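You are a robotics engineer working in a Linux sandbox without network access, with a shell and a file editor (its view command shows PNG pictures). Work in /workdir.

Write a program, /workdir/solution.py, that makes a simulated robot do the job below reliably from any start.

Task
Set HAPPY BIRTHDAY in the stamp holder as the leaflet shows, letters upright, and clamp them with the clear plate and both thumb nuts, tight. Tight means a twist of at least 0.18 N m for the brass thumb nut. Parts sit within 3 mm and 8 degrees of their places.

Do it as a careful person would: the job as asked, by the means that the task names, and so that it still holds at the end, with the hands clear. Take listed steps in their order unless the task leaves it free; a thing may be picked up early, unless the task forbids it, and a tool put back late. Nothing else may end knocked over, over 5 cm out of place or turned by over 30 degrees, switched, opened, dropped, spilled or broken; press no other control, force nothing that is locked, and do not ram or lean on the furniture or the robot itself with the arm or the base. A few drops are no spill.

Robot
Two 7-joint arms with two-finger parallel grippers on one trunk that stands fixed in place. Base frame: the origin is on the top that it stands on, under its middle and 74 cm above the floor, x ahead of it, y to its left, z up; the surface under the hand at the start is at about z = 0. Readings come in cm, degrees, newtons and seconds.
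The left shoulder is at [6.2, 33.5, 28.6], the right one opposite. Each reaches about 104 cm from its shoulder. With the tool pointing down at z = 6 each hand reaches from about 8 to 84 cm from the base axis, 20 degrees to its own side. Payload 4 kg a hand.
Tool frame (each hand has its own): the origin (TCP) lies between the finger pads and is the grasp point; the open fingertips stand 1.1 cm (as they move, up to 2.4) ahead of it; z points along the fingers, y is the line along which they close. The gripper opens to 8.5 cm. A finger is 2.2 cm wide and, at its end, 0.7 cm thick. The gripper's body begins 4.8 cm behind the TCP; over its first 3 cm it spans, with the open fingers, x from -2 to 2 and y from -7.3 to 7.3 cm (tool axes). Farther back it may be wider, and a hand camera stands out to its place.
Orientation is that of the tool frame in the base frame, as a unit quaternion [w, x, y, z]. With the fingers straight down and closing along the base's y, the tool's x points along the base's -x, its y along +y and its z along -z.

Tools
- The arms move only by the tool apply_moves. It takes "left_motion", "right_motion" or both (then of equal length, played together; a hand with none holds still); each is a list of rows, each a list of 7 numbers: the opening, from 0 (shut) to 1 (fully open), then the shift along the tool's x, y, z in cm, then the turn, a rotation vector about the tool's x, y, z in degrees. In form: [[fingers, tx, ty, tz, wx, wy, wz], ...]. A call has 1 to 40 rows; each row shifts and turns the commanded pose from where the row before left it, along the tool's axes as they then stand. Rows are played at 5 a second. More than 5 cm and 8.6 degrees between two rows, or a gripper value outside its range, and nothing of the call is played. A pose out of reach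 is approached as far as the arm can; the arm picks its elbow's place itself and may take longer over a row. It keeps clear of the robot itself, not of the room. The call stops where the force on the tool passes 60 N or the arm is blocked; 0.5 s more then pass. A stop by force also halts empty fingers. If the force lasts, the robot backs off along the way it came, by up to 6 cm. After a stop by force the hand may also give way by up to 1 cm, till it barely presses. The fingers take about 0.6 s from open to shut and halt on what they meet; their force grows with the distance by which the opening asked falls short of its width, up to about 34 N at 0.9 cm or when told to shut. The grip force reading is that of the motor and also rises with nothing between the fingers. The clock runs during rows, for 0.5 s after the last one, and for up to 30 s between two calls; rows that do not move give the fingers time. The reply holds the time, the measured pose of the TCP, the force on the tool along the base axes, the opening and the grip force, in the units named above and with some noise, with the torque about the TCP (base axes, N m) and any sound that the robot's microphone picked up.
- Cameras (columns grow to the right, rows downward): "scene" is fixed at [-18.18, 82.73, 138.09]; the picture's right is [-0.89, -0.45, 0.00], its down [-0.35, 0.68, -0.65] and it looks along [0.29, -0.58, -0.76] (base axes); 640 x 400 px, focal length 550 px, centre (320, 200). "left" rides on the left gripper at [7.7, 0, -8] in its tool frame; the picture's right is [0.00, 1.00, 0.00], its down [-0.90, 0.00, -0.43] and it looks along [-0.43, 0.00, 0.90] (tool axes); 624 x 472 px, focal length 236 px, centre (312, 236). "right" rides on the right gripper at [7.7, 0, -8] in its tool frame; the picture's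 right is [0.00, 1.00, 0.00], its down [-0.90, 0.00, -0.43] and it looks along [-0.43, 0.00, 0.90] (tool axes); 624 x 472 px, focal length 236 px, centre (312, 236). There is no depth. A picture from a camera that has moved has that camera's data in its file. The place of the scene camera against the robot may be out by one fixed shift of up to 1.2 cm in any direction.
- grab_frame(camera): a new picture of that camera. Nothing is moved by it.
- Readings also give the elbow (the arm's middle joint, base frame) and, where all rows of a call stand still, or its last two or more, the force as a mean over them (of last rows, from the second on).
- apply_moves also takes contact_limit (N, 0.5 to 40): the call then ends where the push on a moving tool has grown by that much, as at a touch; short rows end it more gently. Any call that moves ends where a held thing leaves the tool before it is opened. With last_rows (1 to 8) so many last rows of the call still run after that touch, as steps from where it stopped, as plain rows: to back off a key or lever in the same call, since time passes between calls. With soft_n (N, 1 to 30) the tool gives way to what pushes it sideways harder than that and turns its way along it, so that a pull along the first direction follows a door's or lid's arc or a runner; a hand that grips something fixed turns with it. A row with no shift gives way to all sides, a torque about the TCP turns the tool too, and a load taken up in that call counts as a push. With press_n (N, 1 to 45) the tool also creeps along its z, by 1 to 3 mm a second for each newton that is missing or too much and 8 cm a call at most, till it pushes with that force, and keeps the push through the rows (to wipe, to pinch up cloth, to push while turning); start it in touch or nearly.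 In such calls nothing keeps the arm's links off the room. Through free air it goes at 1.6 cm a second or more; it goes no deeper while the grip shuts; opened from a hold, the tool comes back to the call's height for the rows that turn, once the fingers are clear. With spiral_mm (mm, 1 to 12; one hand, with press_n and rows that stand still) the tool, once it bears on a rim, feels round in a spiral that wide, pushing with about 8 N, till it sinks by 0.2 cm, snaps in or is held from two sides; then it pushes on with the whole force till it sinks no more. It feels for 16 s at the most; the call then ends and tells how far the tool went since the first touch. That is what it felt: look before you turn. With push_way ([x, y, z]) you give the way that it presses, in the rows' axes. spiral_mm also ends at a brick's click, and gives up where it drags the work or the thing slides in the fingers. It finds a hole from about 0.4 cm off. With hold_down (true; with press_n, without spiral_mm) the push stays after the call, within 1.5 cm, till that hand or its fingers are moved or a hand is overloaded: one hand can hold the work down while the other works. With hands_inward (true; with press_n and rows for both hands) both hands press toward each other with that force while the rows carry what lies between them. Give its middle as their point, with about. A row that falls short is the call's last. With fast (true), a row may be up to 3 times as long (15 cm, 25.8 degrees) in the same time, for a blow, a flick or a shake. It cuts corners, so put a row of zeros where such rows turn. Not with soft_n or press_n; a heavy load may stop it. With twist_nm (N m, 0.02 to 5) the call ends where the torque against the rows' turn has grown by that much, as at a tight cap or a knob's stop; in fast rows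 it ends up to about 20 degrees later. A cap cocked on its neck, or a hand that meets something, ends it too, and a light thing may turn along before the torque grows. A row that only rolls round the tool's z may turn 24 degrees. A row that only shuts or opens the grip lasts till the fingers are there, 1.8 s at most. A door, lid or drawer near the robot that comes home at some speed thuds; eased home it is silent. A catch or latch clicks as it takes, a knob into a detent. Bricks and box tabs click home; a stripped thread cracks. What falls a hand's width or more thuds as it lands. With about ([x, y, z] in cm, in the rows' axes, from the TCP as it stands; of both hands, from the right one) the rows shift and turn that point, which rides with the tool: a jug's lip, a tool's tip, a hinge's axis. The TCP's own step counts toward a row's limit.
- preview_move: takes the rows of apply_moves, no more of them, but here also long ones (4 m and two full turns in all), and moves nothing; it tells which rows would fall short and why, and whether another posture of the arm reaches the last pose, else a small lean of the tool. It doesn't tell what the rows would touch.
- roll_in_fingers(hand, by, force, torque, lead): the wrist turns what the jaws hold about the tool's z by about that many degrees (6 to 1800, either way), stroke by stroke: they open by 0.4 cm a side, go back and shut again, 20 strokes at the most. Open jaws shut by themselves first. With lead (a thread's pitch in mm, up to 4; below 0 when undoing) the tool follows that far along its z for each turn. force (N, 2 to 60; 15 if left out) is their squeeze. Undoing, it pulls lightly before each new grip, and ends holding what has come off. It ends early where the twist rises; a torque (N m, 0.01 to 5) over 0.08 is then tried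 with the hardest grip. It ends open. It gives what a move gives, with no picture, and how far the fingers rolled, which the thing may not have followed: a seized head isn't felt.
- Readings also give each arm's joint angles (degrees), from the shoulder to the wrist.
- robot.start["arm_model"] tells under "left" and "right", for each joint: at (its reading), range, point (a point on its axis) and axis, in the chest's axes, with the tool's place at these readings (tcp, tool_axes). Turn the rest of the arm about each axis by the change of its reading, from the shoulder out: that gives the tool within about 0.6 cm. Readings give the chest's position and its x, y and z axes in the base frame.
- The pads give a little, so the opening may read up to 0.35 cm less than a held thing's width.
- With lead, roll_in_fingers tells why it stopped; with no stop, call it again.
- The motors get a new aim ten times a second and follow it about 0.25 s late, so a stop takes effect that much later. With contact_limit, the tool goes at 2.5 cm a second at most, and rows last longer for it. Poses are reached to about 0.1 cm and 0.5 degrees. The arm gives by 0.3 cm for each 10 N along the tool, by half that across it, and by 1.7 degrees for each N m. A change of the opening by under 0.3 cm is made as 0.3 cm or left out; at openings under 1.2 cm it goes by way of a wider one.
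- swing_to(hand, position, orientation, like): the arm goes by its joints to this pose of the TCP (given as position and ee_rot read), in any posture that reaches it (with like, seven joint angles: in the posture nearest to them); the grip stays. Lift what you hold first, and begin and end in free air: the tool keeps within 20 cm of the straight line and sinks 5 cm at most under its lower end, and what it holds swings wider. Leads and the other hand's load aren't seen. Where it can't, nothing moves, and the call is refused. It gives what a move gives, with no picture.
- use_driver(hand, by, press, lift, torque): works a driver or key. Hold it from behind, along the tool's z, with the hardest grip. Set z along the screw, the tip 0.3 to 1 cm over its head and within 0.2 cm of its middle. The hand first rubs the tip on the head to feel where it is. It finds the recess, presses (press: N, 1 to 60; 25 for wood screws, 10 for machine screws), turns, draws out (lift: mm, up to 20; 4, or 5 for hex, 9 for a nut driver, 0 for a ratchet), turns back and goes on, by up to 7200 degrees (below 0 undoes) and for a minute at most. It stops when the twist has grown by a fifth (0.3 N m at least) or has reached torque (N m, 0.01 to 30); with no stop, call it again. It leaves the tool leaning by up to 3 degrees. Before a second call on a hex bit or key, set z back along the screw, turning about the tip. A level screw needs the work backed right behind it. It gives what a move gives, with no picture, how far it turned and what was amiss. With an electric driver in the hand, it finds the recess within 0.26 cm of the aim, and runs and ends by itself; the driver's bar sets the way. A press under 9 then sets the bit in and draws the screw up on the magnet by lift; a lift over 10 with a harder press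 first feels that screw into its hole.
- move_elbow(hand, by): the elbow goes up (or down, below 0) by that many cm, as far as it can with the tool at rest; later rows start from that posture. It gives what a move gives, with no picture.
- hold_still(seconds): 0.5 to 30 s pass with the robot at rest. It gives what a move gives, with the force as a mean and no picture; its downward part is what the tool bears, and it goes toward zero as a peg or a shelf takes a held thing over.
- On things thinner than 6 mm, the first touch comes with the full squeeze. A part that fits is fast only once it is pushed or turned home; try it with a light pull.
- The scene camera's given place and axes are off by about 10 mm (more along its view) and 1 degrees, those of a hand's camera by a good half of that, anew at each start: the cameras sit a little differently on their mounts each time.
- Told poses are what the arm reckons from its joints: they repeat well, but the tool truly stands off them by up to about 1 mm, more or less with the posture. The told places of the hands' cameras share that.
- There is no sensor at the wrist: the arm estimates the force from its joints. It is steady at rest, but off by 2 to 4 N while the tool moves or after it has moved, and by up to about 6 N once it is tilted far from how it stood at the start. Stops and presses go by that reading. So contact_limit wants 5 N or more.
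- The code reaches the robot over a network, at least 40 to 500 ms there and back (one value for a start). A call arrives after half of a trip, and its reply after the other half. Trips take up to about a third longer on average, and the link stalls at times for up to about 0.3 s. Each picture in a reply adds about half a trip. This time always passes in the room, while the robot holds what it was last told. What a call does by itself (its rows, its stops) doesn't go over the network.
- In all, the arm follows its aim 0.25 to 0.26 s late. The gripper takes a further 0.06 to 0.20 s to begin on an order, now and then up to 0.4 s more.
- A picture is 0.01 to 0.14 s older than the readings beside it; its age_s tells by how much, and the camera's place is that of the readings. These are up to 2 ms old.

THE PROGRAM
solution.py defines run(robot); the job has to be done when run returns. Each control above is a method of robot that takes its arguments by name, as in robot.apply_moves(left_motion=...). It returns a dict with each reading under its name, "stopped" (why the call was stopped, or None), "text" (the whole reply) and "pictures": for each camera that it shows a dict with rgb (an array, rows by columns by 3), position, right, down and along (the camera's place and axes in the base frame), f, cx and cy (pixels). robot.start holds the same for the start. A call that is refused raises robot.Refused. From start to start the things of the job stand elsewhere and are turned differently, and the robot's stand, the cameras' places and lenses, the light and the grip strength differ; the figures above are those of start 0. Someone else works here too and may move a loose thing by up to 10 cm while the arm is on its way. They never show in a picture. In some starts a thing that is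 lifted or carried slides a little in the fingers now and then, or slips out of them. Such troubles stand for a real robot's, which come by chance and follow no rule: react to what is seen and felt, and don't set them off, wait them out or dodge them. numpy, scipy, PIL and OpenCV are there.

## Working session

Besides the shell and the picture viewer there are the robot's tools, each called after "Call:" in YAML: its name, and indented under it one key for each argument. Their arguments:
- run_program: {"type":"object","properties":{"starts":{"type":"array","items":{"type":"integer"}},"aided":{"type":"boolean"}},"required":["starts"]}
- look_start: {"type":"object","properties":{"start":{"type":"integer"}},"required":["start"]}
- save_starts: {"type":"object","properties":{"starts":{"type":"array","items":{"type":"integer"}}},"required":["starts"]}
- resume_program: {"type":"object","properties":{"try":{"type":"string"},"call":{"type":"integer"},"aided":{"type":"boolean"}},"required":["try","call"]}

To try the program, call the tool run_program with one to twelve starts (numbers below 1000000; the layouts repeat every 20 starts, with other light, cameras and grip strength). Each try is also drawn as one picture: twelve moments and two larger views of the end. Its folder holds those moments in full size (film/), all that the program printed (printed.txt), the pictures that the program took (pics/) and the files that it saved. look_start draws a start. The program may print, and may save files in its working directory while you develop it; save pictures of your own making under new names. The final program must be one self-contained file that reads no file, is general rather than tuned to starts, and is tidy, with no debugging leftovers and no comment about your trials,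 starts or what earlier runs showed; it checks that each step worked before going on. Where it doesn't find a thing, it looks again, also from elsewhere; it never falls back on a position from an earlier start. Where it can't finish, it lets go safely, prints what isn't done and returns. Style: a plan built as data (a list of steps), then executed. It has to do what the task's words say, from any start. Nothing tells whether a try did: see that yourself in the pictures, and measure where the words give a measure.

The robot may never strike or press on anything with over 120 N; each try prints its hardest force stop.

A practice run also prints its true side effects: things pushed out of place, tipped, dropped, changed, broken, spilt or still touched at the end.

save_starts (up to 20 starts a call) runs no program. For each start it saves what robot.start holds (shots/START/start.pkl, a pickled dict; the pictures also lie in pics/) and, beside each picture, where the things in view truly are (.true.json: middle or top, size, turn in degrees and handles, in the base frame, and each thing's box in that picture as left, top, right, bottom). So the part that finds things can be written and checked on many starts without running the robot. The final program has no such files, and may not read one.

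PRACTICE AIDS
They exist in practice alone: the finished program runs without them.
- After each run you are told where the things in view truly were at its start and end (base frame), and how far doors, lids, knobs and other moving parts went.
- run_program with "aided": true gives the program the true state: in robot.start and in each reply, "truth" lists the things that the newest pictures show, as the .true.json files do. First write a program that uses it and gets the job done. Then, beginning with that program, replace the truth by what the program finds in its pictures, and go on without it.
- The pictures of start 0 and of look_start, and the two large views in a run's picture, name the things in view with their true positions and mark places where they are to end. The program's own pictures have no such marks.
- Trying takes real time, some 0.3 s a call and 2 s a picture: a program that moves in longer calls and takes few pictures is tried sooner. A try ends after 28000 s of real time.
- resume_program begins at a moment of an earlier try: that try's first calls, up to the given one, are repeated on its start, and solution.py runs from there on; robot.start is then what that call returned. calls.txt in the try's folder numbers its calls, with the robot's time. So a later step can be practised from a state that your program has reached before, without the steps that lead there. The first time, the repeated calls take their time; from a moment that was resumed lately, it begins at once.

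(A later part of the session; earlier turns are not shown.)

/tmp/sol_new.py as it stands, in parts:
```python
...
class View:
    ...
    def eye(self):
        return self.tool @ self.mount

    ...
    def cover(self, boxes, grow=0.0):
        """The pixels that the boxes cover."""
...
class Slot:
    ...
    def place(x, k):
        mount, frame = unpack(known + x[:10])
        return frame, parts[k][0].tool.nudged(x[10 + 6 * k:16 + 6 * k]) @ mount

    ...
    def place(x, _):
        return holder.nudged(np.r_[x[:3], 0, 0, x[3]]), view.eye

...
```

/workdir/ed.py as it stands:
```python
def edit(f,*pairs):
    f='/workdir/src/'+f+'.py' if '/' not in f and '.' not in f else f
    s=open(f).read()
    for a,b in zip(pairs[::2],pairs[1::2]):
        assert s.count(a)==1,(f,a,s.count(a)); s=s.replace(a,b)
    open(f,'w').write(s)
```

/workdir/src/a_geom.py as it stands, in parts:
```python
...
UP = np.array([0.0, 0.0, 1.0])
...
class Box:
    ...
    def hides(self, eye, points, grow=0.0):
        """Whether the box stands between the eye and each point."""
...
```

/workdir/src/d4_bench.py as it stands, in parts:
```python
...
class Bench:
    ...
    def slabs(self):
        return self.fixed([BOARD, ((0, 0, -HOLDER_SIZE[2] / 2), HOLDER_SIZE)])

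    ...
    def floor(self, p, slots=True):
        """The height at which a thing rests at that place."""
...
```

```bash
cd /workdir && cat src/d4_bench.py && cat t_fn4.py t_fn.py && grep -c . /tmp/fn4.txt
```

```text
# ---------------------------------------------------------------- what stands where

def meet(rays, z):
    """The point nearest to some rays, drawn weakly toward the height z, and how far it misses them."""
    across = [np.eye(3) - np.outer(way, way) for _, way in rays]
    p = np.linalg.solve(sum(across) + np.diag([0, 0, 0.002]),
                        sum(a @ eye for a, (eye, _) in zip(across, rays)) + 0.002 * z * UP)
    return p, max(np.linalg.norm(a @ (p - eye)) for a, (eye, _) in zip(across, rays))


def ray_at(ray, z):
    eye, way = ray
    return eye + way * (z - eye[2]) / way[2]


def confirm(view, thing):
    """The name and frame of a known peg or nut that shows at its place, even in shade or glare; or None."""
    if not (view.faces(thing.frame.p) and view.sees(thing.frame.p[None])[0]):
        return None
    if thing.name == NUT:
        frame, share = fit_nut(view, thing.frame, (0.3, 0.3, 0.001))
        return (NUT, frame) if share > NUT_SHARE else None
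    letter, frame, misfit = read_label(view, thing.frame)
    return (letter, frame) if letter == thing.name and misfit < KNOWN_MISFIT else None


class Bench:
    """The board with its fittings, the things that lie loose and those that have been put in place."""

    def __init__(self, holder):
        self.holder = holder
        self.loose, self.placed = [], {}
        self.leaflet_reach = {side: WORK_WIDTH for side in (1, -1)}          # to the holder's left and right

    @property
    def board(self):
        return self.holder.p[2] - HOLDER_SIZE[2]

    @property
    def things(self):
        return self.loose + list(self.placed.values())

    def named(self, name):
        return [thing for thing in self.loose if thing.name == name]

    def near(self, place, distance, *names):
        return [thing for thing in self.loose if thing.name in names and np.linalg.norm(thing.middle - place) < distance]

    def forget(self, things):
        self.loose = [thing for thing in self.loose if thing not in things]
        self.placed = {place: thing for place, thing in self.placed.items() if thing not in things}

    def fixed(self, parts):
        return [Box.at(self.holder, centre, size) for centre, size in parts]

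    def slabs(self):
        return self.fixed([BOARD, ((0, 0, -HOLDER_SIZE[2] / 2), HOLDER_SIZE)])

    def standing(self, without=None):
        """All that rises from the board."""
        studs = [((0, s * STUD_Y, STUD_HEIGHT / 2), (2 * STUD_RADIUS, 2 * STUD_RADIUS, STUD_HEIGHT)) for s in (1, -1)]
        things = [box for thing in self.things if thing is not without for box in thing.boxes]
        return self.slabs()[1:] + self.fixed(studs + FITTINGS) + things

    def coloured(self, eye, without=None):
        """All that is known to be of wood or brass, as it shows from a place."""
        rim = [box for box in self.fixed(BOARD_RIM) if not self.slabs()[0].hides(eye, box.frame.p, -0.02)]
        return self.fixed(FITTINGS) + rim + [thing.boxes[-1] for thing in self.things if thing is not without]

    def leaflet_face(self, back):
        """The frame of the leaflet's foot, set back by so much; z runs up its face."""
        return self.holder @ Frame(np.array([LEAFLET_FOOT + back, 0, -HOLDER_TOP]), turn("y", LEAFLET_LEAN))

    def leaflet(self, back=0.0):
        """The leaflet and the space behind it. Print that went unseen is allowed for at both ends."""
        left, right = self.leaflet_reach.values()
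        width = max(left + right, 2 * LEAFLET_WIDTH - left - right)
        return Box.at(self.leaflet_face(back), (10, (left - right) / 2, 14), (20, width, 33))

    def obstacles(self, without=None):
        """All that a hand could meet. The leaflet is taken to stand no nearer than a thing that leans on it."""
        back = 0.0
        if without is not None and self.leaflet().distance(without.boxes[0].corners()).min() < 0:
            depth = self.leaflet_face(0.0).into(without.boxes[0].corners())[:, 0].max()
            back = min(depth / np.cos(np.radians(LEAFLET_LEAN)), 2.5)
        walls = [((0, s * (WORK_WIDTH + 20), 0), (200, 40, 200)) for s in (1, -1)]
        walls.append(((WORK_DEPTH + 20, 0, 0), (40, 200, 200)))
        return [self.leaflet(back), self.slabs()[0], *self.standing(without),
                *self.fixed([((0, 0, -HOLDER_TOP - 10), (200, 200, 20)), *walls])]

    def within_reach(self, p):
        x, y, _ = self.holder.into(p)
        return -20 < x < WORK_DEPTH - 3 and abs(y) < WORK_WIDTH and self.leaflet(2.0).distance(p) > 0

    def on_holder(self, thing):
        return (np.abs(self.holder.into(thing.middle)[:2]) < np.array(HOLDER_SIZE[:2]) / 2 + 0.5).all()

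    def floor(self, p, slots=True):
        """The height at which a thing rests at that place."""
        q = self.holder.into(p)[:2]
        if slots and np.abs(RACK_SLOTS - q).max(1).min() < 0.7:
            return self.board + RACK_FLOOR
        if (np.abs(q) < np.array(HOLDER_SIZE[:2]) / 2).all():
            return self.holder.p[2] - SLOT_DEPTH * (slots and any(np.abs(q - (s.x, s.y)).max() < 0.5 for s in SLOTS))
        return self.board - BOARD_HEIGHT * (np.abs(q - BOARD[0][:2]) > np.array(BOARD[1][:2]) / 2).any()

    def free_spots(self, without):
        """Places on the board with room around them, the roomiest first, well apart."""
        grid = self.holder.out([(x, y, -HOLDER_SIZE[2]) for x in range(-7, 20) for y in range(-36, 37, 2)])
        room = np.min([box.distance(grid + 0.8 * UP) for box in self.standing(without)], 0)
        spots = []
        for k in np.argsort(-room):
            if room[k] > 2.4 and all(np.linalg.norm(grid[k] - p) > 5 for p, _ in spots):
                spots.append((grid[k], room[k]))
        return spots

    def notice(self, view, carried=()):
        """Bring the standing pegs and the nuts up to date with a picture. Gives those that it shows.
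        carried holds the boxes of what is in the hand."""
        found = spot_labels(view, self) + spot_nuts(view, self)
        missed = [thing for thing in self.loose if thing.name not in (PLATE, *FALLEN)
                  and all(np.linalg.norm(thing.frame.p - frame.p) > 1.0 for _, frame in found)]
        found += filter(None, (confirm(view, thing) for thing in missed))
        found = [(name, frame) for name, frame in found
                 if self.within_reach(frame.p) and not any(box.hides(view.eye.p, frame.p, 0.4) for box in carried)]
        shown = [thing for thing in (self.merge(view, name, frame) for name, frame in found) if thing]
        for thing in self.loose:
            top = thing.frame.out(CORNERS[::2] * (0.6 * thing.size[0], 0.6 * thing.size[1], 0))
            if (thing not in shown and thing.name not in (PLATE, *FALLEN) and view.fineness(thing.frame.p) > 10
                    and unit(view.eye.p - thing.frame.p)[2] > 0.72
                    and view.sees(top, [*self.standing(thing), *carried], 0.2).all()):
                self.forget([thing])
        return shown

    def merge(self, view, name, frame):
        """Add a sighting to the thing that it shows, which may be a new one or may have been moved."""
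        seen = Thing(name, frame, [(view.eye.p, unit(frame.p - view.eye.p))], view.fineness(frame.p))
        ray, height = seen.rays[0], seen.size[2]

        def miss(thing):
            return np.linalg.norm(ray_at(ray, thing.frame.p[2]) - thing.frame.p)

        if any(miss(thing) < 1.0 or (name == thing.name == NUT and miss(thing) < 6) for thing in self.placed.values()):
            return None
        if name == NUT and self.near(seen.middle, 1.5, FALLEN_NUT):
            return None
        self.forget(self.near(seen.middle, 1.0, FALLEN_PEG))
        thing = min((t for t in self.loose if t.size == seen.size and t.name not in FALLEN
                     and miss(t) < (2.5 if t.name == name else 1.0)), key=miss, default=seen)
        if name == "I" and frame.R[:, 0] @ thing.frame.R[:, 0] < 0:
            frame = frame @ level((0, 0, 0), 180)
        rays = thing.rays + [ray]
        p, gap = meet(rays, frame.p[2])
        if gap > 0.3 or abs(p[2] - self.floor(p) - height) > 0.7 or not thing.rays:
            rays, p, thing.fineness = [ray], frame.p, 0.0
        top = self.floor(p, slots=name != NUT) + height
        if seen.fineness > 0.85 * thing.fineness or abs(top - thing.frame.p[2]) > 0.5:
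            thing.name, thing.fineness, thing.frame = name, seen.fineness, Frame(ray_at(ray, top), frame.R)
        thing.rays = rays[-4:]
        if thing is seen:
            self.loose.append(thing)
        return thing

    def notice_leaflet(self, views, side):
        """Find how far the leaflet's print reaches to one side."""
        scale, half = 4, (1.5, 40.0)
        band = self.leaflet_face(0.7) @ Frame(7.0 * UP, turn("y", -90))
        ys = half[1] - (np.arange(2 * half[1] * scale) + 0.5) / scale
        printed = np.zeros(len(ys), bool)
        for view in views:
            flat, seen = view.patch(np.log(view.grey + 20), band, half, scale)
            ink = (cv2.blur(flat, (7, 7)) - flat > 0.07) * cv2.erode(seen.astype(np.uint8), np.ones((7, 7)))
            printed |= ink.sum(0) >= 2
        if printed.sum() > 10 * scale:
            self.leaflet_reach[side] = np.max(side * ys[printed]) + 1.0

    def notice_plate(self, view):
        others = [box for thing in self.things for box in thing.boxes]
        frame = spot_plate(view, (self.board + PLATE_REST, self.board + PLATE_SIZE[2]), others)
        if frame is not None:
            handle = plate_boxes(frame)[1]
            self.forget([thing for thing in self.named(FALLEN_PEG) if handle.distance(thing.middle) < 0.4])
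            self.loose.append(Thing(PLATE, frame))

    def notice_fallen(self, views):
        """Look for fallen pegs and nuts in pictures that were taken one after the other."""
        places = spot_fallen(views, self)
        for _ in range(8):
            if not places:
                break
            name, place = places[0]
            nearest = sorted((view for view in views if view.sees(place[None])[0]),
                             key=lambda view: np.linalg.norm(view.eye.p - place))
            thing = fit_fallen(nearest[:4], self, name, place)
            places = [(other, p) for other, p in places if other != name or np.linalg.norm(p - place) > 1.6]
            if thing is not None:
                places = [(other, p) for other, p in places if thing.boxes[0].distance(p) > 0.8]
                self.add_fallen(thing)

    def add_fallen(self, thing):
        """Take in a fitted outline, unless it lies inside a fixed part. One of a nut may show that
        it stands right after all, or that it only seemed to and is upside down."""
        if min(box.distance(thing.middle) for box in self.slabs() + self.fixed(FITTINGS)) < 0:
            return
        if thing.name == FALLEN_NUT:
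            if thing.frame.tilt < 165 and self.near(thing.middle, 1.0, NUT):
                return
            self.forget(self.near(thing.middle, 1.8, NUT, FALLEN_NUT))
            thing.name = NUT if thing.frame.tilt < 0.1 else FALLEN_NUT
        self.loose.append(thing)


def refit_held(view, way):
    """How a thing sits in the fingers, which fix all but its shift between the pads and its swing."""
    frame, name = view.tool @ way.held, way.thing.name
    if name == NUT:
        fitted, share = fit_nut(view, frame, (0.12, 0.12, 0.15), (6, 3, 2, 1.5))
        return view.tool.inverse() @ fitted if share > 0.6 else way.held
    if name == PLATE:
        fitted, share = fit_plate(view, frame, (0.05, 0.3, 0.03, 0.3, 0.01, 0.3), (5, 3, 2, 1.5))
        return view.tool.inverse() @ fitted if share > 0.6 else way.held
    readings = [read_label(view, frame.shifted(slide * frame.R[:, 2])) for slide in np.arange(-1.0, 2.6, 0.35)]
    letter, label, misfit = min(readings, key=lambda reading: reading[2])
    if letter != name or misfit > HELD_MISFIT:
        return way.held
    top, _ = meet([(view.eye.p, unit(label.p - view.eye.p)), (frame.p, frame.R[:, 2])], frame.p[2])
    return way.held @ Frame(frame.into(top) * UP)
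"""fit at the truth of every fallen thing in inspect groups: rest vs free"""
from t_fn import *
import rl
def one(d):
    out=[]
    for key,g in groups(d):
        if key!='inspect': continue
        B=prep(g); V=[s.view for s in g]
        for t in {t['name']+str(np.round(t['centre'])):t for s in g for t in s.truth if 'nut' in t['name'] or ('peg' in t['name'] and t['tilt']>12)}.values():
            c=np.array(t['centre']); kind=FALLEN_NUT if 'nut' in t['name'] else FALLEN_PEG
            if sum(v.sees(c[None])[0] and v.fineness(c)>11 for v in V)<3 or c[2]>7: continue
            k=(d,tuple(np.round(c,1)))
            if k in seen: continue
            seen.add(k)
            P=[p for k,p in spot_fallen(V,B) if k==kind and np.linalg.norm(p-c)<2.0]
            if not P: out.append('%s %d %s t%d nospot'%(d,g[0].n,kind,t['tilt'])); continue
            t0=time.time(); r=fit_fallen(V,B,kind,P[0]); a,b,ra,rb=rl.DBG
            e=lambda f:'e%.2f t%d'%(np.linalg.norm(f.middle-c),round(f.frame.tilt))
            out.append('%s %d %s t%d %s gain %.2f rest %s free %s %.1fs'%(d,g[0].n,kind.split()[1],t['tilt'],'ok' if r else 'NONE',a-b,e(ra),e(rb),time.time()-t0))
    return out
seen=set()
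if __name__=='__main__':
    ds=[os.path.basename(d) for a in sys.argv[1:] for d in sorted(glob.glob('runs/'+a+'*')) if os.path.exists(d+'/meta.pkl')]
    with Pool(2) as p:
        for o in p.imap(one,ds):
            for l in o: print(l,flush=True)
"""replay notice_fallen on logged groups of pictures"""
from rl import *
from multiprocessing import Pool
def groups(d):
    G=[]
    for s in shots(d):
        key='inspect' if 'look_from<inspect' in s.who else 'survey' if 'look_from<survey' in s.who else None
        if key is None: G.append(None); continue
        if G and G[-1] and G[-1][0]==key and G[-1][1][-1].view.hand==s.view.hand and len(G[-1][1])<(3 if key=='inspect' else 5) and s.n-G[-1][1][-1].n<8: G[-1][1].append(s)
        else: G.append((key,[s]))
    return [g for g in G if g]
def prep(g):
    B=g[-1].bench; B.__dict__.setdefault('leaflet_reach',{1:WORK_WIDTH,-1:WORK_WIDTH})
    if isinstance(B.placed,list): B.placed=dict(enumerate(B.placed))
    B.notice(g[-1].view)
    if not any(t.name==PLATE for t in B.things): B.notice_plate(g[-1].view)
    B.forget([t for t in B.loose if t.name in FALLEN]); return B
def axis(t): return t['tilt']
def one(d):
    out=[]
    for key,g in groups(d):
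        B=prep(g); V=[s.view for s in g]; t0=time.time(); B.notice_fallen(V); dt=time.time()-t0
        T={tuple(t['centre']):t for s in g for t in s.truth if 'peg' in t['name'] or 'nut' in t['name']}
        F=[t for t in B.loose if t.name in FALLEN]; txt=[]; hit=set()
        for f in F:
            t=min(T.values(),key=lambda t:np.linalg.norm(f.middle-t['centre'])); e=np.linalg.norm(f.middle-t['centre'])
            if e<1.5 and ('nut' in t['name'])==(f.name==FALLEN_NUT):
                hit.add(tuple(t['centre'])); txt.append('%s%s e%.2f t%d/%d'%('BAD ' if e>0.45 or abs(f.frame.tilt-t['tilt'])>15 else '',t['name'].split()[1],e,round(f.frame.tilt),t['tilt']))
            else: txt.append('PHANTOM %s %s t%d'%(f.name,B.holder.into(f.middle+3.2*UP).round(1),f.frame.tilt))
        for c,t in T.items():
            if t['tilt']>12 and c not in hit and sum(v.sees(np.array([c]))[0] and v.fineness(np.array(c))>7 for v in V)>=2: txt.append('MISS %s %s t%d'%(t['name'].split()[1],B.holder.into(np.array(c)+3.2*UP).round(1),t['tilt']))
        if txt or dt>3: out.append('%s %s%d %.1fs: %s'%(d,key[0],g[0].n,dt,'; '.join(txt)))
    return out
if __name__=='__main__':
    ds=[os.path.basename(d) for a in sys.argv[1:] for d in sorted(glob.glob('runs/'+a+'*')) if os.path.exists(d+'/meta.pkl')]
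    with Pool(2) as p:
        for o in p.imap(one,ds):
            for l in o: print(l,flush=True)
121
```

```bash
cd /workdir && cat /tmp/fn4.txt | cut -c1-170
```

```text
026_start6042 116 nut t180 ok gain 0.01 rest e0.14 t180 free e0.12 t179 0.6s
026_start6042 136 nut t90 ok gain 0.07 rest e0.11 t90 free e0.13 t96 0.8s
026_start6042 154 nut t180 NONE gain 0.00 rest e0.57 t0 free e0.95 t175 0.6s
026_start6042 188 nut t90 ok gain 0.07 rest e0.11 t90 free e0.13 t97 0.7s
026_start6042 211 nut t0 ok gain 0.00 rest e0.13 t0 free e0.12 t2 0.6s
026_start6042 230 nut t47 NONE gain 0.00 rest e0.65 t0 free e1.22 t175 0.6s
026_start6042 230 nut t157 ok gain 0.70 rest e0.47 t0 free e0.10 t158 0.6s
026_start6042 261 nut t90 ok gain 0.12 rest e0.09 t90 free e0.13 t98 0.7s
026_start6042 287 nut t0 ok gain 0.02 rest e0.10 t0 free e0.06 t1 0.6s
026_start6042 305 nut t0 ok gain 0.01 rest e0.13 t0 free e0.10 t1 0.6s
026_start6042 357 nut t0 ok gain 0.01 rest e0.17 t0 free e0.14 t1 0.6s
026_start6042 382 nut t180 ok gain 0.01 rest e0.18 t180 free e0.17 t178 0.6s
026_start6042 410 nut t53 ok gain 0.10 rest e0.12 t47 free e0.18 t56 0.7s
026_start6042 426 nut t52 ok gain 0.09 rest e0.18 t47 free e0.24 t53 0.7s
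026_start6042 457 nut t0 ok gain 0.02 rest e0.12 t0 free e0.10 t2 0.6s
026_start6048 94 nut t90 ok gain 0.04 rest e0.10 t90 free e0.08 t94 0.7s
026_start6048 179 nut t90 ok gain 0.05 rest e0.14 t90 free e0.17 t88 0.7s
026_start6049 151 nut t90 ok gain 0.08 rest e0.12 t90 free e0.15 t99 0.7s
026_start6050 106 nut t0 ok gain 0.01 rest e0.09 t0 free e0.13 t2 0.6s
026_start6050 124 nut t0 ok gain 0.01 rest e0.07 t0 free e0.16 t8 0.6s
026_start6054 147 nut t90 ok gain -0.13 rest e0.18 t90 free e0.61 t127 0.7s
026_start6054 173 nut t90 ok gain -0.00 rest e0.15 t90 free e0.16 t89 0.6s
026_start6054 282 nut t0 ok gain 0.02 rest e0.04 t0 free e0.09 t1 0.6s
025_start6020 80 peg t90 ok gain 0.09 rest e0.11 t90 free e0.05 t91 0.5s
025_start6020 182 peg t90 ok gain 0.19 rest e0.13 t90 free e0.19 t94 0.4s
025_start6020 200 peg t90 ok gain 0.08 rest e0.21 t90 free e0.22 t93 0.6s
025_start6020 200 peg t65 ok gain 1.11 rest e0.54 t90 free e0.18 t70 0.5s
025_start6020 274 peg t90 ok gain 0.02 rest e0.08 t90 free e0.08 t91 0.4s
025_start6020 484 nut t0 ok gain 0.01 rest e0.11 t0 free e0.07 t0 0.6s
025_start6020 503 nut t43 ok gain 0.15 rest e0.16 t47 free e0.14 t36 0.7s
025_start6020 533 nut t0 ok gain 0.02 rest e0.12 t0 free e0.07 t0 0.6s
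025_start6020 562 nut t0 ok gain 0.00 rest e0.17 t0 free e0.17 t0 0.6s
025_start6020 580 nut t90 ok gain 0.03 rest e0.18 t90 free e0.17 t93 0.8s
025_start6020 616 nut t90 ok gain 0.03 rest e0.16 t90 free e0.17 t94 0.7s
025_start6020 638 nut t90 ok gain 0.00 rest e0.12 t90 free e0.12 t90 0.7s
025_start6020 658 nut t0 ok gain 0.02 rest e0.18 t0 free e0.18 t1 0.7s
025_start6020 676 nut t0 ok gain 0.00 rest e0.19 t0 free e0.17 t1 0.6s
025_start6020 704 nut t0 ok gain 0.02 rest e0.16 t0 free e0.16 t1 0.6s
025_start6021 92 peg t90 ok gain 0.09 rest e0.21 t90 free e0.19 t84 0.4s
025_start6021 179 peg t90 ok gain 0.06 rest e0.08 t90 free e0.09 t92 0.4s
025_start6021 281 peg t90 ok gain 0.13 rest e0.12 t90 free e0.16 t92 0.5s
025_start6021 354 peg t53 ok gain 2.40 rest e1.75 t90 free e0.28 t59 0.5s
025_start6021 376 peg t90 ok gain 0.07 rest e0.12 t90 free e0.13 t91 0.5s
025_start6022 222 peg t90 ok gain 0.03 rest e0.06 t90 free e0.05 t89 0.4s
025_start6022 345 peg t90 ok gain 0.05 rest e0.07 t90 free e0.09 t88 0.5s
025_start6022 365 peg t90 ok gain 0.03 rest e0.03 t90 free e0.06 t90 0.5s
025_start6023 102 peg t90 ok gain 2.44 rest e1.43 t90 free e0.06 t88 0.6s
025_start6023 102 nut t0 ok gain 0.03 rest e0.14 t0 free e0.12 t4 0.7s
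025_start6023 146 peg t90 ok gain 0.10 rest e0.15 t90 free e0.04 t90 0.5s
025_start6023 220 peg t55 ok gain 1.15 rest e0.81 t90 free e0.07 t57 0.4s
025_start6023 276 peg t61 ok gain 1.08 rest e0.74 t90 free e0.06 t65 0.5s
025_start6023 332 fallen peg t33 nospot
025_start6025 91 fallen peg t18 nospot
025_start6025 255 fallen peg t26 nospot
025_start6025 264 peg t90 ok gain 0.12 rest e0.15 t90 free e0.20 t91 0.5s
025_start6025 285 peg t90 NONE gain 0.00 rest e0.11 t90 free e0.75 t175 0.4s
025_start6025 359 peg t62 ok gain 1.13 rest e0.76 t90 free e0.15 t69 0.5s
025_start6025 394 peg t56 ok gain 1.44 rest e0.86 t90 free e0.13 t58 0.5s
025_start6025 414 peg t90 NONE gain 0.00 rest e0.55 t90 free e0.93 t175 0.4s
025_start6025 486 peg t90 ok gain 0.04 rest e0.18 t90 free e0.21 t91 0.5s
025_start6026 79 fallen peg t24 nospot
025_start6026 247 peg t60 ok gain 0.81 rest e0.66 t90 free e0.06 t61 0.6s
025_start6026 256 peg t90 ok gain 0.06 rest e0.06 t90 free e0.04 t87 0.5s
025_start6026 433 peg t90 NONE gain 0.00 rest e0.63 t90 free e0.97 t175 0.4s
025_start6026 465 peg t90 ok gain 0.02 rest e0.10 t90 free e0.09 t89 0.5s
025_start6026 481 peg t90 NONE gain 0.00 rest e0.66 t90 free e1.00 t175 0.4s
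025_start6031 120 peg t90 ok gain 0.08 rest e0.04 t90 free e0.08 t92 0.5s
025_start6031 185 peg t90 ok gain 0.09 rest e0.04 t90 free e0.09 t87 0.5s
025_start6031 234 peg t90 ok gain 0.08 rest e0.02 t90 free e0.10 t87 0.4s
025_start6031 254 peg t90 NONE gain 0.00 rest e0.09 t90 free e0.73 t175 0.4s
025_start6031 310 nut t0 ok gain 0.01 rest e0.07 t0 free e0.07 t1 0.7s
025_start6031 365 peg t90 NONE gain 0.00 rest e0.66 t90 free e1.00 t175 0.4s
025_start6031 387 peg t90 ok gain 0.03 rest e0.07 t90 free e0.09 t91 0.5s
025_start6031 448 peg t61 ok gain 0.78 rest e0.67 t90 free e0.12 t62 0.4s
025_start6031 516 peg t90 ok gain 0.02 rest e0.05 t90 free e0.04 t90 0.5s
025_start6031 546 peg t90 ok gain 0.06 rest e0.07 t90 free e0.10 t92 0.5s
025_start6033 170 peg t90 ok gain 0.22 rest e0.19 t90 free e0.19 t88 0.5s
025_start6033 170 nut t0 ok gain 0.26 rest e0.16 t0 free e0.21 t2 0.7s
025_start6033 192 peg t90 ok gain 0.09 rest e0.18 t90 free e0.11 t91 0.5s
025_start6033 283 peg t90 ok gain 0.28 rest e0.21 t90 free e0.22 t93 0.5s
025_start6033 428 nut t0 ok gain 0.01 rest e0.06 t0 free e0.12 t2 0.6s
025_start6033 501 nut t180 ok gain 0.09 rest e0.07 t180 free e0.13 t179 0.6s
025_start6033 544 nut t180 ok gain 0.09 rest e0.02 t180 free e0.15 t179 0.6s
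025_start6033 564 nut t90 ok gain 0.19 rest e0.11 t90 free e0.17 t98 0.7s
025_start6033 584 nut t0 ok gain 0.05 rest e0.03 t0 free e0.14 t1 0.6s
025_start6033 611 nut t180 NONE gain 0.00 rest e0.03 t0 free e0.78 t175 0.6s
025_start6033 649 nut t180 NONE gain 0.00 rest e0.17 t0 free e0.80 t175 0.6s
025_start6033 669 nut t90 ok gain 0.10 rest e0.22 t90 free e0.17 t95 0.7s
025_start6033 689 nut t0 ok gain 0.02 rest e0.06 t0 free e0.08 t0 0.7s
025_start6035 145 peg t90 ok gain 0.08 rest e0.08 t90 free e0.09 t93 0.4s
025_start6035 174 peg t90 ok gain 0.08 rest e0.13 t90 free e0.20 t92 0.5s
025_start6035 226 peg t90 ok gain 0.12 rest e0.11 t90 free e0.16 t92 0.5s
025_start6035 246 peg t90 ok gain 0.04 rest e0.07 t90 free e0.09 t89 0.4s
025_start6035 335 peg t90 ok gain 0.10 rest e0.10 t90 free e0.15 t88 0.4s
025_start6035 376 peg t90 ok gain 0.01 rest e0.06 t90 free e0.04 t89 0.4s
025_start6035 501 nut t0 ok gain -0.00 rest e0.06 t0 free e0.06 t1 0.6s
023_start6002 173 peg t90 ok gain 0.03 rest e0.09 t90 free e0.05 t88 0.5s
023_start6002 193 peg t90 NONE gain 0.00 rest e0.13 t90 free e0.78 t175 0.4s
023_start6002 273 peg t90 NONE gain 0.00 rest e0.34 t90 free e0.82 t175 0.4s
023_start6002 405 peg t90 NONE gain 0.01 rest e0.09 t90 free e0.15 t94 0.4s
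023_start6002 463 nut t0 ok gain 0.01 rest e0.07 t0 free e0.07 t4 0.7s
023_start6002 531 nut t180 NONE gain 0.00 rest e0.19 t0 free e0.82 t175 0.6s
023_start6003 264 peg t90 ok gain 0.05 rest e0.11 t90 free e0.13 t93 0.5s
023_start6003 293 peg t90 ok gain 0.04 rest e0.11 t90 free e0.08 t88 0.4s
023_start6004 181 peg t52 ok gain 1.24 rest e1.09 t90 free e0.13 t53 0.5s
023_start6007 181 peg t35 ok gain 1.13 rest e1.24 t90 free e0.17 t35 0.5s
023_start6008 78 nut t0 ok gain 0.05 rest e0.12 t0 free e0.07 t1 0.6s
023_start6008 128 peg t90 ok gain 0.02 rest e0.13 t90 free e0.10 t91 0.4s
023_start6008 146 peg t90 ok gain 0.03 rest e0.15 t90 free e0.11 t91 0.5s
023_start6008 251 peg t90 ok gain 0.18 rest e0.14 t90 free e0.16 t93 0.5s
023_start6008 331 peg t90 ok gain 0.09 rest e0.07 t90 free e0.13 t93 0.5s
023_start6008 399 peg t90 ok gain 0.34 rest e0.10 t90 free e0.14 t89 0.5s
023_start6008 428 peg t90 ok gain 0.15 rest e0.13 t90 free e0.14 t88 0.5s
023_start6008 496 peg t90 ok gain 0.05 rest e0.09 t90 free e0.04 t89 0.5s
023_start6008 525 peg t90 ok gain 0.03 rest e0.12 t90 free e0.06 t90 0.5s
023_start6008 581 peg t90 NONE gain 0.00 rest e0.16 t90 free e0.80 t175 0.4s
023_start6008 611 peg t90 ok gain 0.09 rest e0.10 t90 free e0.05 t83 0.5s
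023_start6010 144 peg t90 ok gain 0.13 rest e0.08 t90 free e0.19 t87 0.5s
023_start6012 151 peg t90 ok gain 0.07 rest e0.18 t90 free e0.19 t94 0.5s
023_start6012 171 peg t90 NONE gain 0.00 rest e0.06 t90 free e0.74 t175 0.4s
023_start6016 223 peg t139 ok gain 3.76 rest e1.24 t90 free e0.06 t139 0.5s
```

```bash
cd /workdir && cat ed.py && cat src/a_geom.py
```

```text
def edit(f,*pairs):
    f='/workdir/src/'+f+'.py' if '/' not in f and '.' not in f else f
    s=open(f).read()
    for a,b in zip(pairs[::2],pairs[1::2]):
        assert s.count(a)==1,(f,a,s.count(a)); s=s.replace(a,b)
    open(f,'w').write(s)
"""Set HAPPY BIRTHDAY in the stamp holder and clamp it with the clear plate and both thumb nuts.

The hand cameras are first set right on the holder's slots, and then find and read the pegs, the plate and the nuts.
Each thing is looked at again just before it is gripped, in the fingers over its place, and after it is let go.
PLAN, at the end of the file, lists the steps.

Lengths are in cm and angles in degrees. Places are in the base frame unless said otherwise.
The holder's own frame has x toward the tops of the letters and y toward the start of the lines.
"""
import functools
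import itertools
from dataclasses import dataclass, field, replace

import cv2
import numpy as np
from scipy.ndimage import map_coordinates
from scipy.optimize import minimize
from scipy.spatial.transform import Rotation

# ---------------------------------------------------------------- the parts

LINES = (("HAPPY", 1.9), ("BIRTHDAY", -1.9))       # text and its x in the holder
TEXT = {letter for text, _ in LINES for letter in text}
SLOT_PITCH, SLOT_WIDTH, SLOT_DEPTH = 2.0, 1.6, 1.55
HOLDER_SIZE = (7.2, 22.4, 1.7)
HOLDER_TOP = 3.2
STUD_Y, STUD_HEIGHT, STUD_RADIUS = 9.8, 4.4, 0.4
BOARD_HEIGHT = 1.5
PEG_SIZE, RUBBER_SIZE = (1.5, 1.5, 4.0), (1.0, 1.0, 0.44)
PLATE_SIZE = (5.8, 22.4, 0.45)
PLATE_HEIGHT = PEG_SIZE[2] - SLOT_DEPTH + PLATE_SIZE[2]          # of its top over the holder, when it lies on the pegs
PLATE_HOLE = 0.5
HANDLE_SIZE = (1.8, 10.0, 2.85)
NUT_RADIUS, NUT_BORE, NUT_HEIGHT, NUT_FLATS = 1.39, 0.39, 1.7, 2.7
NUT_HEAD, NUT_COLLAR = 1.12, 0.78                  # the head's height, and the radius of the collar below it
NUT_SLIP = 0.78                                    # how far a nut slides over a stud before the thread takes
THREAD_LEAD = 0.125
NUT_TURNS = (STUD_HEIGHT - NUT_SLIP - PLATE_HEIGHT) / THREAD_LEAD
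NUT_GAP = NUT_FLATS + 1.5                          # the fingers' opening that clears a nut's corners
SNUG, TIGHT = 0.08, 0.25                           # N m, the latter with a margin over the 0.18 asked for
NUT, PLATE = "nut", "plate"
FALLEN = FALLEN_PEG, FALLEN_NUT = "fallen peg", "fallen nut"
SIZES = {PLATE: PLATE_SIZE, **dict.fromkeys((NUT, FALLEN_NUT), (2 * NUT_RADIUS, 2 * NUT_RADIUS, NUT_HEIGHT))}
LEAFLET_FOOT, LEAFLET_LEAN = 24.0, 26.0            # the leaflet leans back from behind the board
LEAFLET_WIDTH = 42.0

# Wooden fittings of the board as (centre, size) in the holder's frame, z = 0 at the holder's top.
FITTINGS = (
    [((x, s * 23.9, -0.9), (3.0, 17.0, 1.6)) for x in (0.5, 7.5) for s in (1, -1)]
    + [((s * 4.2, 0.0, -1.25), (1.0, 5.0, 0.9)) for s in (1, -1)]
    + [((0.0, s * 11.8, -1.25), (5.0, 1.0, 0.9)) for s in (1, -1)]
    + [((11.5, s * 6.9, -1.3), (5.0, 1.2, 0.8)) for s in (1, -1)])
BOARD = ((6.0, 0.0, -2.45), (32.0, 80.0, 1.5))
BOARD_RIM = [part for s in (1, -1) for part in (
    ((6.0 + s * 15.8, 0.0, -1.7), (0.6, 80.0, 0.0)), ((6.0 + s * 16.0, 0.0, -2.45), (0.0, 80.0, 1.5)),
    ((6.0, s * 39.8, -1.7), (32.0, 0.6, 0.0)), ((6.0, s * 40.0, -2.45), (32.0, 0.0, 1.5)))]
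RACK_SLOTS = np.array([(x, s * y) for x in (0.5, 7.5) for y in (17.0, 21.6, 26.2, 30.8) for s in (1, -1)])
RACK_FLOOR, PLATE_REST = 0.2, 1.25                 # a rack's slots and the resting plate's top, over the board
WORK_WIDTH, ELBOW_WIDTH = 60.5, 51.0               # how far hands and elbows may go from the holder: a wall is near
WORK_DEPTH = 42.0

# ---------------------------------------------------------------- the robot

HANDS = ("left", "right")
SIDE, OTHER = {"left": 1, "right": -1}, {"left": "right", "right": "left"}
FULL_GAP = 8.5
UPPER_ARM, FOREARM, WRIST_TO_TCP = 42.1, 31.4, 30.95
CAMERA_PLACE = np.array([7.7, 0.0, -8.0])
CAMERA_AXES = np.array([[0, 1, 0], [-0.9029, 0, -0.4299], [-0.4299, 0, 0.9029]]).T
UP = np.array([0.0, 0.0, 1.0])


class Trouble(Exception):
    """A step did not work out; the hand is safe and the step may be tried again."""


# ---------------------------------------------------------------- geometry

def unit(v):
    return v / np.maximum(np.linalg.norm(v, axis=-1, keepdims=True), 1e-9)


def square_to(v, line):
    """The part of v that is square to a line."""
    return v - unit(line) * (v @ unit(line))


def wrap(angle):
    return (angle + 180.0) % 360.0 - 180.0


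def azimuth(v):
    return float(np.degrees(np.arctan2(v[1], v[0])))


def angle_between(a, b):
    return float(np.degrees(np.arccos(np.clip(unit(a) @ unit(b), -1, 1))))


def turn(axis, angle):
    return Rotation.from_euler(axis, angle, degrees=True).as_matrix()


def spin(vector):
    return cv2.Rodrigues(np.radians(np.asarray(vector, float)))[0]


@dataclass(frozen=True, eq=False)
class Frame:
    """A rigid pose: origin p and axes R."""
    p: np.ndarray
    R: np.ndarray = field(default_factory=lambda: np.eye(3))

    def __matmul__(self, other):
        return Frame(self.out(other.p), self.R @ other.R)

    def out(self, points):
        return np.asarray(points, float) @ self.R.T + self.p

    def into(self, points):
        return (np.asarray(points, float) - self.p) @ self.R

    def inverse(self):
        return Frame(-self.R.T @ self.p, self.R.T)

    def shifted(self, shift):
        return Frame(self.p + shift, self.R)

    def nudged(self, x):
        """The frame moved by x[:3] and turned by x[3:6], both in its own axes."""
        return Frame(self.out(x[:3]), self.R @ spin(x[3:6]))

    @property
    def yaw(self):
        return azimuth(self.R[:, 0])

    @property
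    def tilt(self):
        return angle_between(self.R[:, 2], UP)


def level(p, yaw=0.0):
    return Frame(np.array(p, float), turn("z", yaw))


CAMERA_MOUNT = Frame(CAMERA_PLACE, Rotation.from_matrix(CAMERA_AXES).as_matrix())
FINGERS_DOWN = np.diag([1.0, -1.0, -1.0])
CORNERS = np.array(list(itertools.product((-1, 1), repeat=3)), float)


@dataclass(frozen=True, eq=False)
class Box:
    frame: Frame
    half: np.ndarray

    @staticmethod
    def at(frame, centre, size):
        return Box(Frame(frame.out(centre), frame.R), np.array(size, float) / 2)

    def corners(self, grow=0.0):
        return self.frame.out(CORNERS * (self.half + grow))

    def top(self):
        return self.corners()[:, 2].max()

    def distance(self, points):
        """Distance from the box to each point, negative inside."""
        d = np.abs(self.frame.into(points)) - self.half
        return np.linalg.norm(np.maximum(d, 0), axis=-1) + np.minimum(d.max(-1), 0)

    def hides(self, eye, points, grow=0.0):
        """Whether the box stands between the eye and each point."""
        start = self.frame.into(eye)
        step = self.frame.into(points) - start
        step = np.where(np.abs(step) < 1e-9, 1e-9, step)
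        a, b = (-self.half - grow - start) / step, (self.half + grow - start) / step
        enter, leave = np.minimum(a, b).max(-1), np.maximum(a, b).min(-1)
        return (enter < leave) & (enter < 0.99) & (leave > 0)

    def skin(self, spacing):
        """Points all over the surface."""
        axes = [np.linspace(-h, h, int(np.ceil(2 * h / spacing)) + 1) for h in self.half]
        grid = np.stack(np.meshgrid(*axes), -1).reshape(-1, 3)
        return self.frame.out(grid[(np.abs(grid) >= self.half - 1e-6).any(1)])


@dataclass(frozen=True, eq=False)
class Aim:
    """A tool pose. yaw is where the camera stands out to, counted on through whole turns;
    lean tips the hand toward the camera's side; roll tips the line along which the fingers close."""
    p: np.ndarray
    yaw: float
    lean: float = 0.0
    roll: float = 0.0

    @staticmethod
    def of(frame, near_yaw):
        yaw, roll, lean = Rotation.from_matrix(frame.R @ FINGERS_DOWN).as_euler("ZXY", degrees=True)
        return Aim(frame.p, near_yaw + wrap(yaw - near_yaw), lean, roll)

    @property
    def frame(self):
        R = Rotation.from_euler("ZXY", [self.yaw, self.roll, self.lean], degrees=True).as_matrix()
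        return Frame(np.array(self.p, float), R @ FINGERS_DOWN)

    def toward(self, other, share):
        return Aim(*(a + (b - a) * share for a, b in zip(
            (np.asarray(self.p, float), self.yaw, self.lean, self.roll),
            (np.asarray(other.p, float), other.yaw, other.lean, other.roll))))

    def differs(self, other, shift, angle):
        turned = np.abs([self.yaw - other.yaw, self.lean - other.lean, self.roll - other.roll]).max()
        return np.linalg.norm(self.p - other.p) > shift or turned > angle

    def shifted(self, shift):
        return replace(self, p=np.asarray(self.p, float) + shift)

    def raised(self, height):
        return self.shifted(height * UP)

    def at_height(self, z):
        return self.raised(z - self.p[2])


def fingertip(gap):
    """How far the fingertips stand ahead of the TCP: they swing forward as they shut."""
    return 1.1 + np.sqrt(5.75 ** 2 - (3.7 - (8.54 - gap) / 2) ** 2) - 4.4


def finger_boxes(gap):
    """The pads, the links behind them and the palm, in the tool frame."""
    tip, inner = fingertip(gap), gap / 2
    knuckle, heel = (inner + 0.75, tip - 4.45), (inner + 2.55, tip - 5.1)
    bars = [((inner + 0.38, tip), (inner + 0.38, tip - 3.8), 2.2, 0.76),
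            ((inner + 0.55, tip - 1.0), (inner + 0.9, tip - 4.6), 2.2, 0.8),
            ((inner + 0.3, tip - 4.4), (inner + 2.8, tip - 5.3), 2.7, 1.2),
            ((knuckle[0], knuckle[1] + 0.5), (1.32, -7.75), 3.9, 1.1),
            (heel, (5.4 + gap / 10, -6.4 - gap / 3.7), 2.0, 1.3),
            ((0.0, -7.0), (4.0, -7.0), 4.0, 3.8),
            ((2.0, -7.2), (5.2 + gap / 10, -7.4 - gap / 5), 3.6, 2.6)]
    boxes = []
    for (start, end, width, thickness), s in itertools.product(bars, (1, -1)):
        a, b = (np.array([0, s * y, z]) for y, z in (start, end))
        R = np.column_stack([[1, 0, 0], np.cross(unit(b - a), [1, 0, 0]), unit(b - a)])
        boxes.append(Box(Frame((a + b) / 2, R), np.array([width, thickness, np.linalg.norm(b - a)]) / 2))
    return boxes


@functools.lru_cache(maxsize=None)
def hand_points(gap):
    """Points on the whole hand in the tool frame, and the room that each wants around it."""
    origin = Frame(np.zeros(3))
    bulk = [Box.at(origin, (0, 0, -11.0), (7.6, 8.4, 6.4)),       # palm
            Box.at(origin, (0, 0, -24.0), (9.0, 9.0, 20.0)),      # wrist
            Box.at(origin, (7.3, 0, -10.0), (7.0, 5.0, 6.4)),     # camera
            Box.at(origin, (5.5, 0, -17.5), (7.0, 9.4, 6.0))]     # hood on the wrist
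    fingers = finger_boxes(gap)
    groups = ([(box.skin(0.4), 0.0) for box in fingers[:4]] + [(box.skin(0.8), 0.2) for box in fingers[4:]]
              + [(box.skin(1.4), 0.5) for box in bulk])
    return (np.concatenate([points for points, _ in groups]),
            np.concatenate([np.full(len(points), room) for points, room in groups]))
```

```bash
cd /workdir && export OMP_NUM_THREADS=1 && python3 - <<'E'
from ed import edit
edit('d3_fallen',
"""        hidden = view.cover([box for box in bench.slabs() if box.hides(self.eye.p, place - 0.5 * UP)])
""",
"""        low = np.r_[place[:2], max(place[2] - 0.5, bench.floor(place, slots=False) + 0.1)]
        hidden = view.cover([box for box in bench.slabs() if box.hides(self.eye.p, low)])
""")
E
head -30 rl.py; time python3 t_fn4.py 026 025 023 > /tmp/fn4.txt; grep -v " ok " /tmp/fn4.txt; awk '{for(i=1;i<=NF;i++) if($i=="gain") print $(i+1), $0}' /tmp/fn4.txt | sort -g | awk '$1>0.22' | cut -c1-120
```

```text
"""load the pictures of a run made with dev_proxy"""
import pickle,glob,sys,os,time,json,types
from PIL import Image
exec(''.join(open(f).read() for f in sorted(glob.glob('/workdir/src/*.py'))+['/workdir/dev_proxy.py']))
def save(ims,cols,f='/workdir/pics/tmp.png'):
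    ims=[np.clip(i if i.ndim==3 else np.dstack([i]*3),0,255).astype(np.uint8) for i in ims]
    h=max(i.shape[0] for i in ims);w=max(i.shape[1] for i in ims)
    W=np.zeros((h*((len(ims)+cols-1)//cols),w*cols,3),np.uint8)
    for k,i in enumerate(ims): W[(k//cols)*h:(k//cols)*h+i.shape[0],(k%cols)*w:(k%cols)*w+i.shape[1]]=i
    Image.fromarray(W).save(f)
def shots(d,who=None,ns=None):
    d='/workdir/runs/'+d; M=pickle.load(open(d+'/meta.pkl','rb'))['meta']
    files=[f for f in sorted(glob.glob(d+'/pics/*.png'),key=lambda f:int(os.path.basename(f).split('_')[0])) if not os.path.basename(f).startswith('000') and 'scene' not in os.path.basename(f)][-len(M):]
    assert len(files)==len(M),(len(files),len(M))
    for m,f in zip(M,files):
        if (who and who not in m['who']) or (ns and m['n'] not in ns): continue
        j=json.load(open(f[:-3]+'json')); j['rgb']=np.array(Image.open(f).convert('RGB'))
        mount,load,bench,holder=loads(m['state'])
        yield types.SimpleNamespace(n=m['n'],who=m['who'],view=View(m['hand'],j,m['gap'],mount),load=load,bench=bench,holder=holder,truth=m['truth'],file=f,pic=j)
def crop(v,p,size=70,z=3):
    u=v.project(np.asarray(p)); im=cv2.resize(cv2.getRectSubPix(v.rgb,(size,size),tuple(map(float,u))),None,fx=z,fy=z,interpolation=cv2.INTER_CUBIC)
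    return im,(lambda P:((v.project(P)-u+size/2)*z))
def draw(im,to,boxes,col=(0,255,0)):
    for b in boxes:
        c=to(b.corners())
        for i in range(8):
            for k in (1,2,4):
                if not i&k: cv2.line(im,tuple(np.round(c[i]).astype(int).tolist()),tuple(np.round(c[i|k]).astype(int).tolist()),col,1)
025_start6023 332 fallen peg t33 nospot
025_start6025 91 fallen peg t18 nospot
025_start6025 255 fallen peg t26 nospot
025_start6026 79 fallen peg t24 nospot
0.24 026_start6042 230 nut t47 ok gain 0.24 rest e0.11 t47 free e0.26 t49 0.8s
0.26 025_start6033 170 nut t0 ok gain 0.26 rest e0.16 t0 free e0.21 t2 0.8s
0.28 025_start6033 283 peg t90 ok gain 0.28 rest e0.21 t90 free e0.22 t93 0.6s
0.34 023_start6008 399 peg t90 ok gain 0.34 rest e0.10 t90 free e0.14 t89 0.5s
0.70 026_start6042 230 nut t157 ok gain 0.70 rest e0.47 t0 free e0.10 t158 0.7s
0.78 025_start6031 448 peg t61 ok gain 0.78 rest e0.67 t90 free e0.12 t62 0.5s
0.81 025_start6026 247 peg t60 ok gain 0.81 rest e0.66 t90 free e0.06 t61 0.7s
1.08 025_start6023 276 peg t61 ok gain 1.08 rest e0.74 t90 free e0.06 t65 0.6s
1.11 025_start6020 200 peg t65 ok gain 1.11 rest e0.54 t90 free e0.18 t70 0.5s
1.13 023_start6007 181 peg t35 ok gain 1.13 rest e1.24 t90 free e0.17 t35 0.5s
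1.13 025_start6025 359 peg t62 ok gain 1.13 rest e0.76 t90 free e0.15 t69 0.6s
1.15 025_start6023 220 peg t55 ok gain 1.15 rest e0.81 t90 free e0.07 t57 0.5s
1.24 023_start6004 181 peg t52 ok gain 1.24 rest e1.09 t90 free e0.13 t53 0.5s
1.44 025_start6025 394 peg t56 ok gain 1.44 rest e0.86 t90 free e0.13 t58 0.6s
2.40 025_start6021 354 peg t53 ok gain 2.40 rest e1.75 t90 free e0.28 t59 0.5s
2.44 025_start6023 102 peg t90 ok gain 2.44 rest e1.43 t90 free e0.06 t88 0.6s
3.76 023_start6016 223 peg t139 ok gain 3.76 rest e1.24 t90 free e0.06 t139 0.5s
real	1m38.433s
user	3m3.799s
sys	0m3.021s
```

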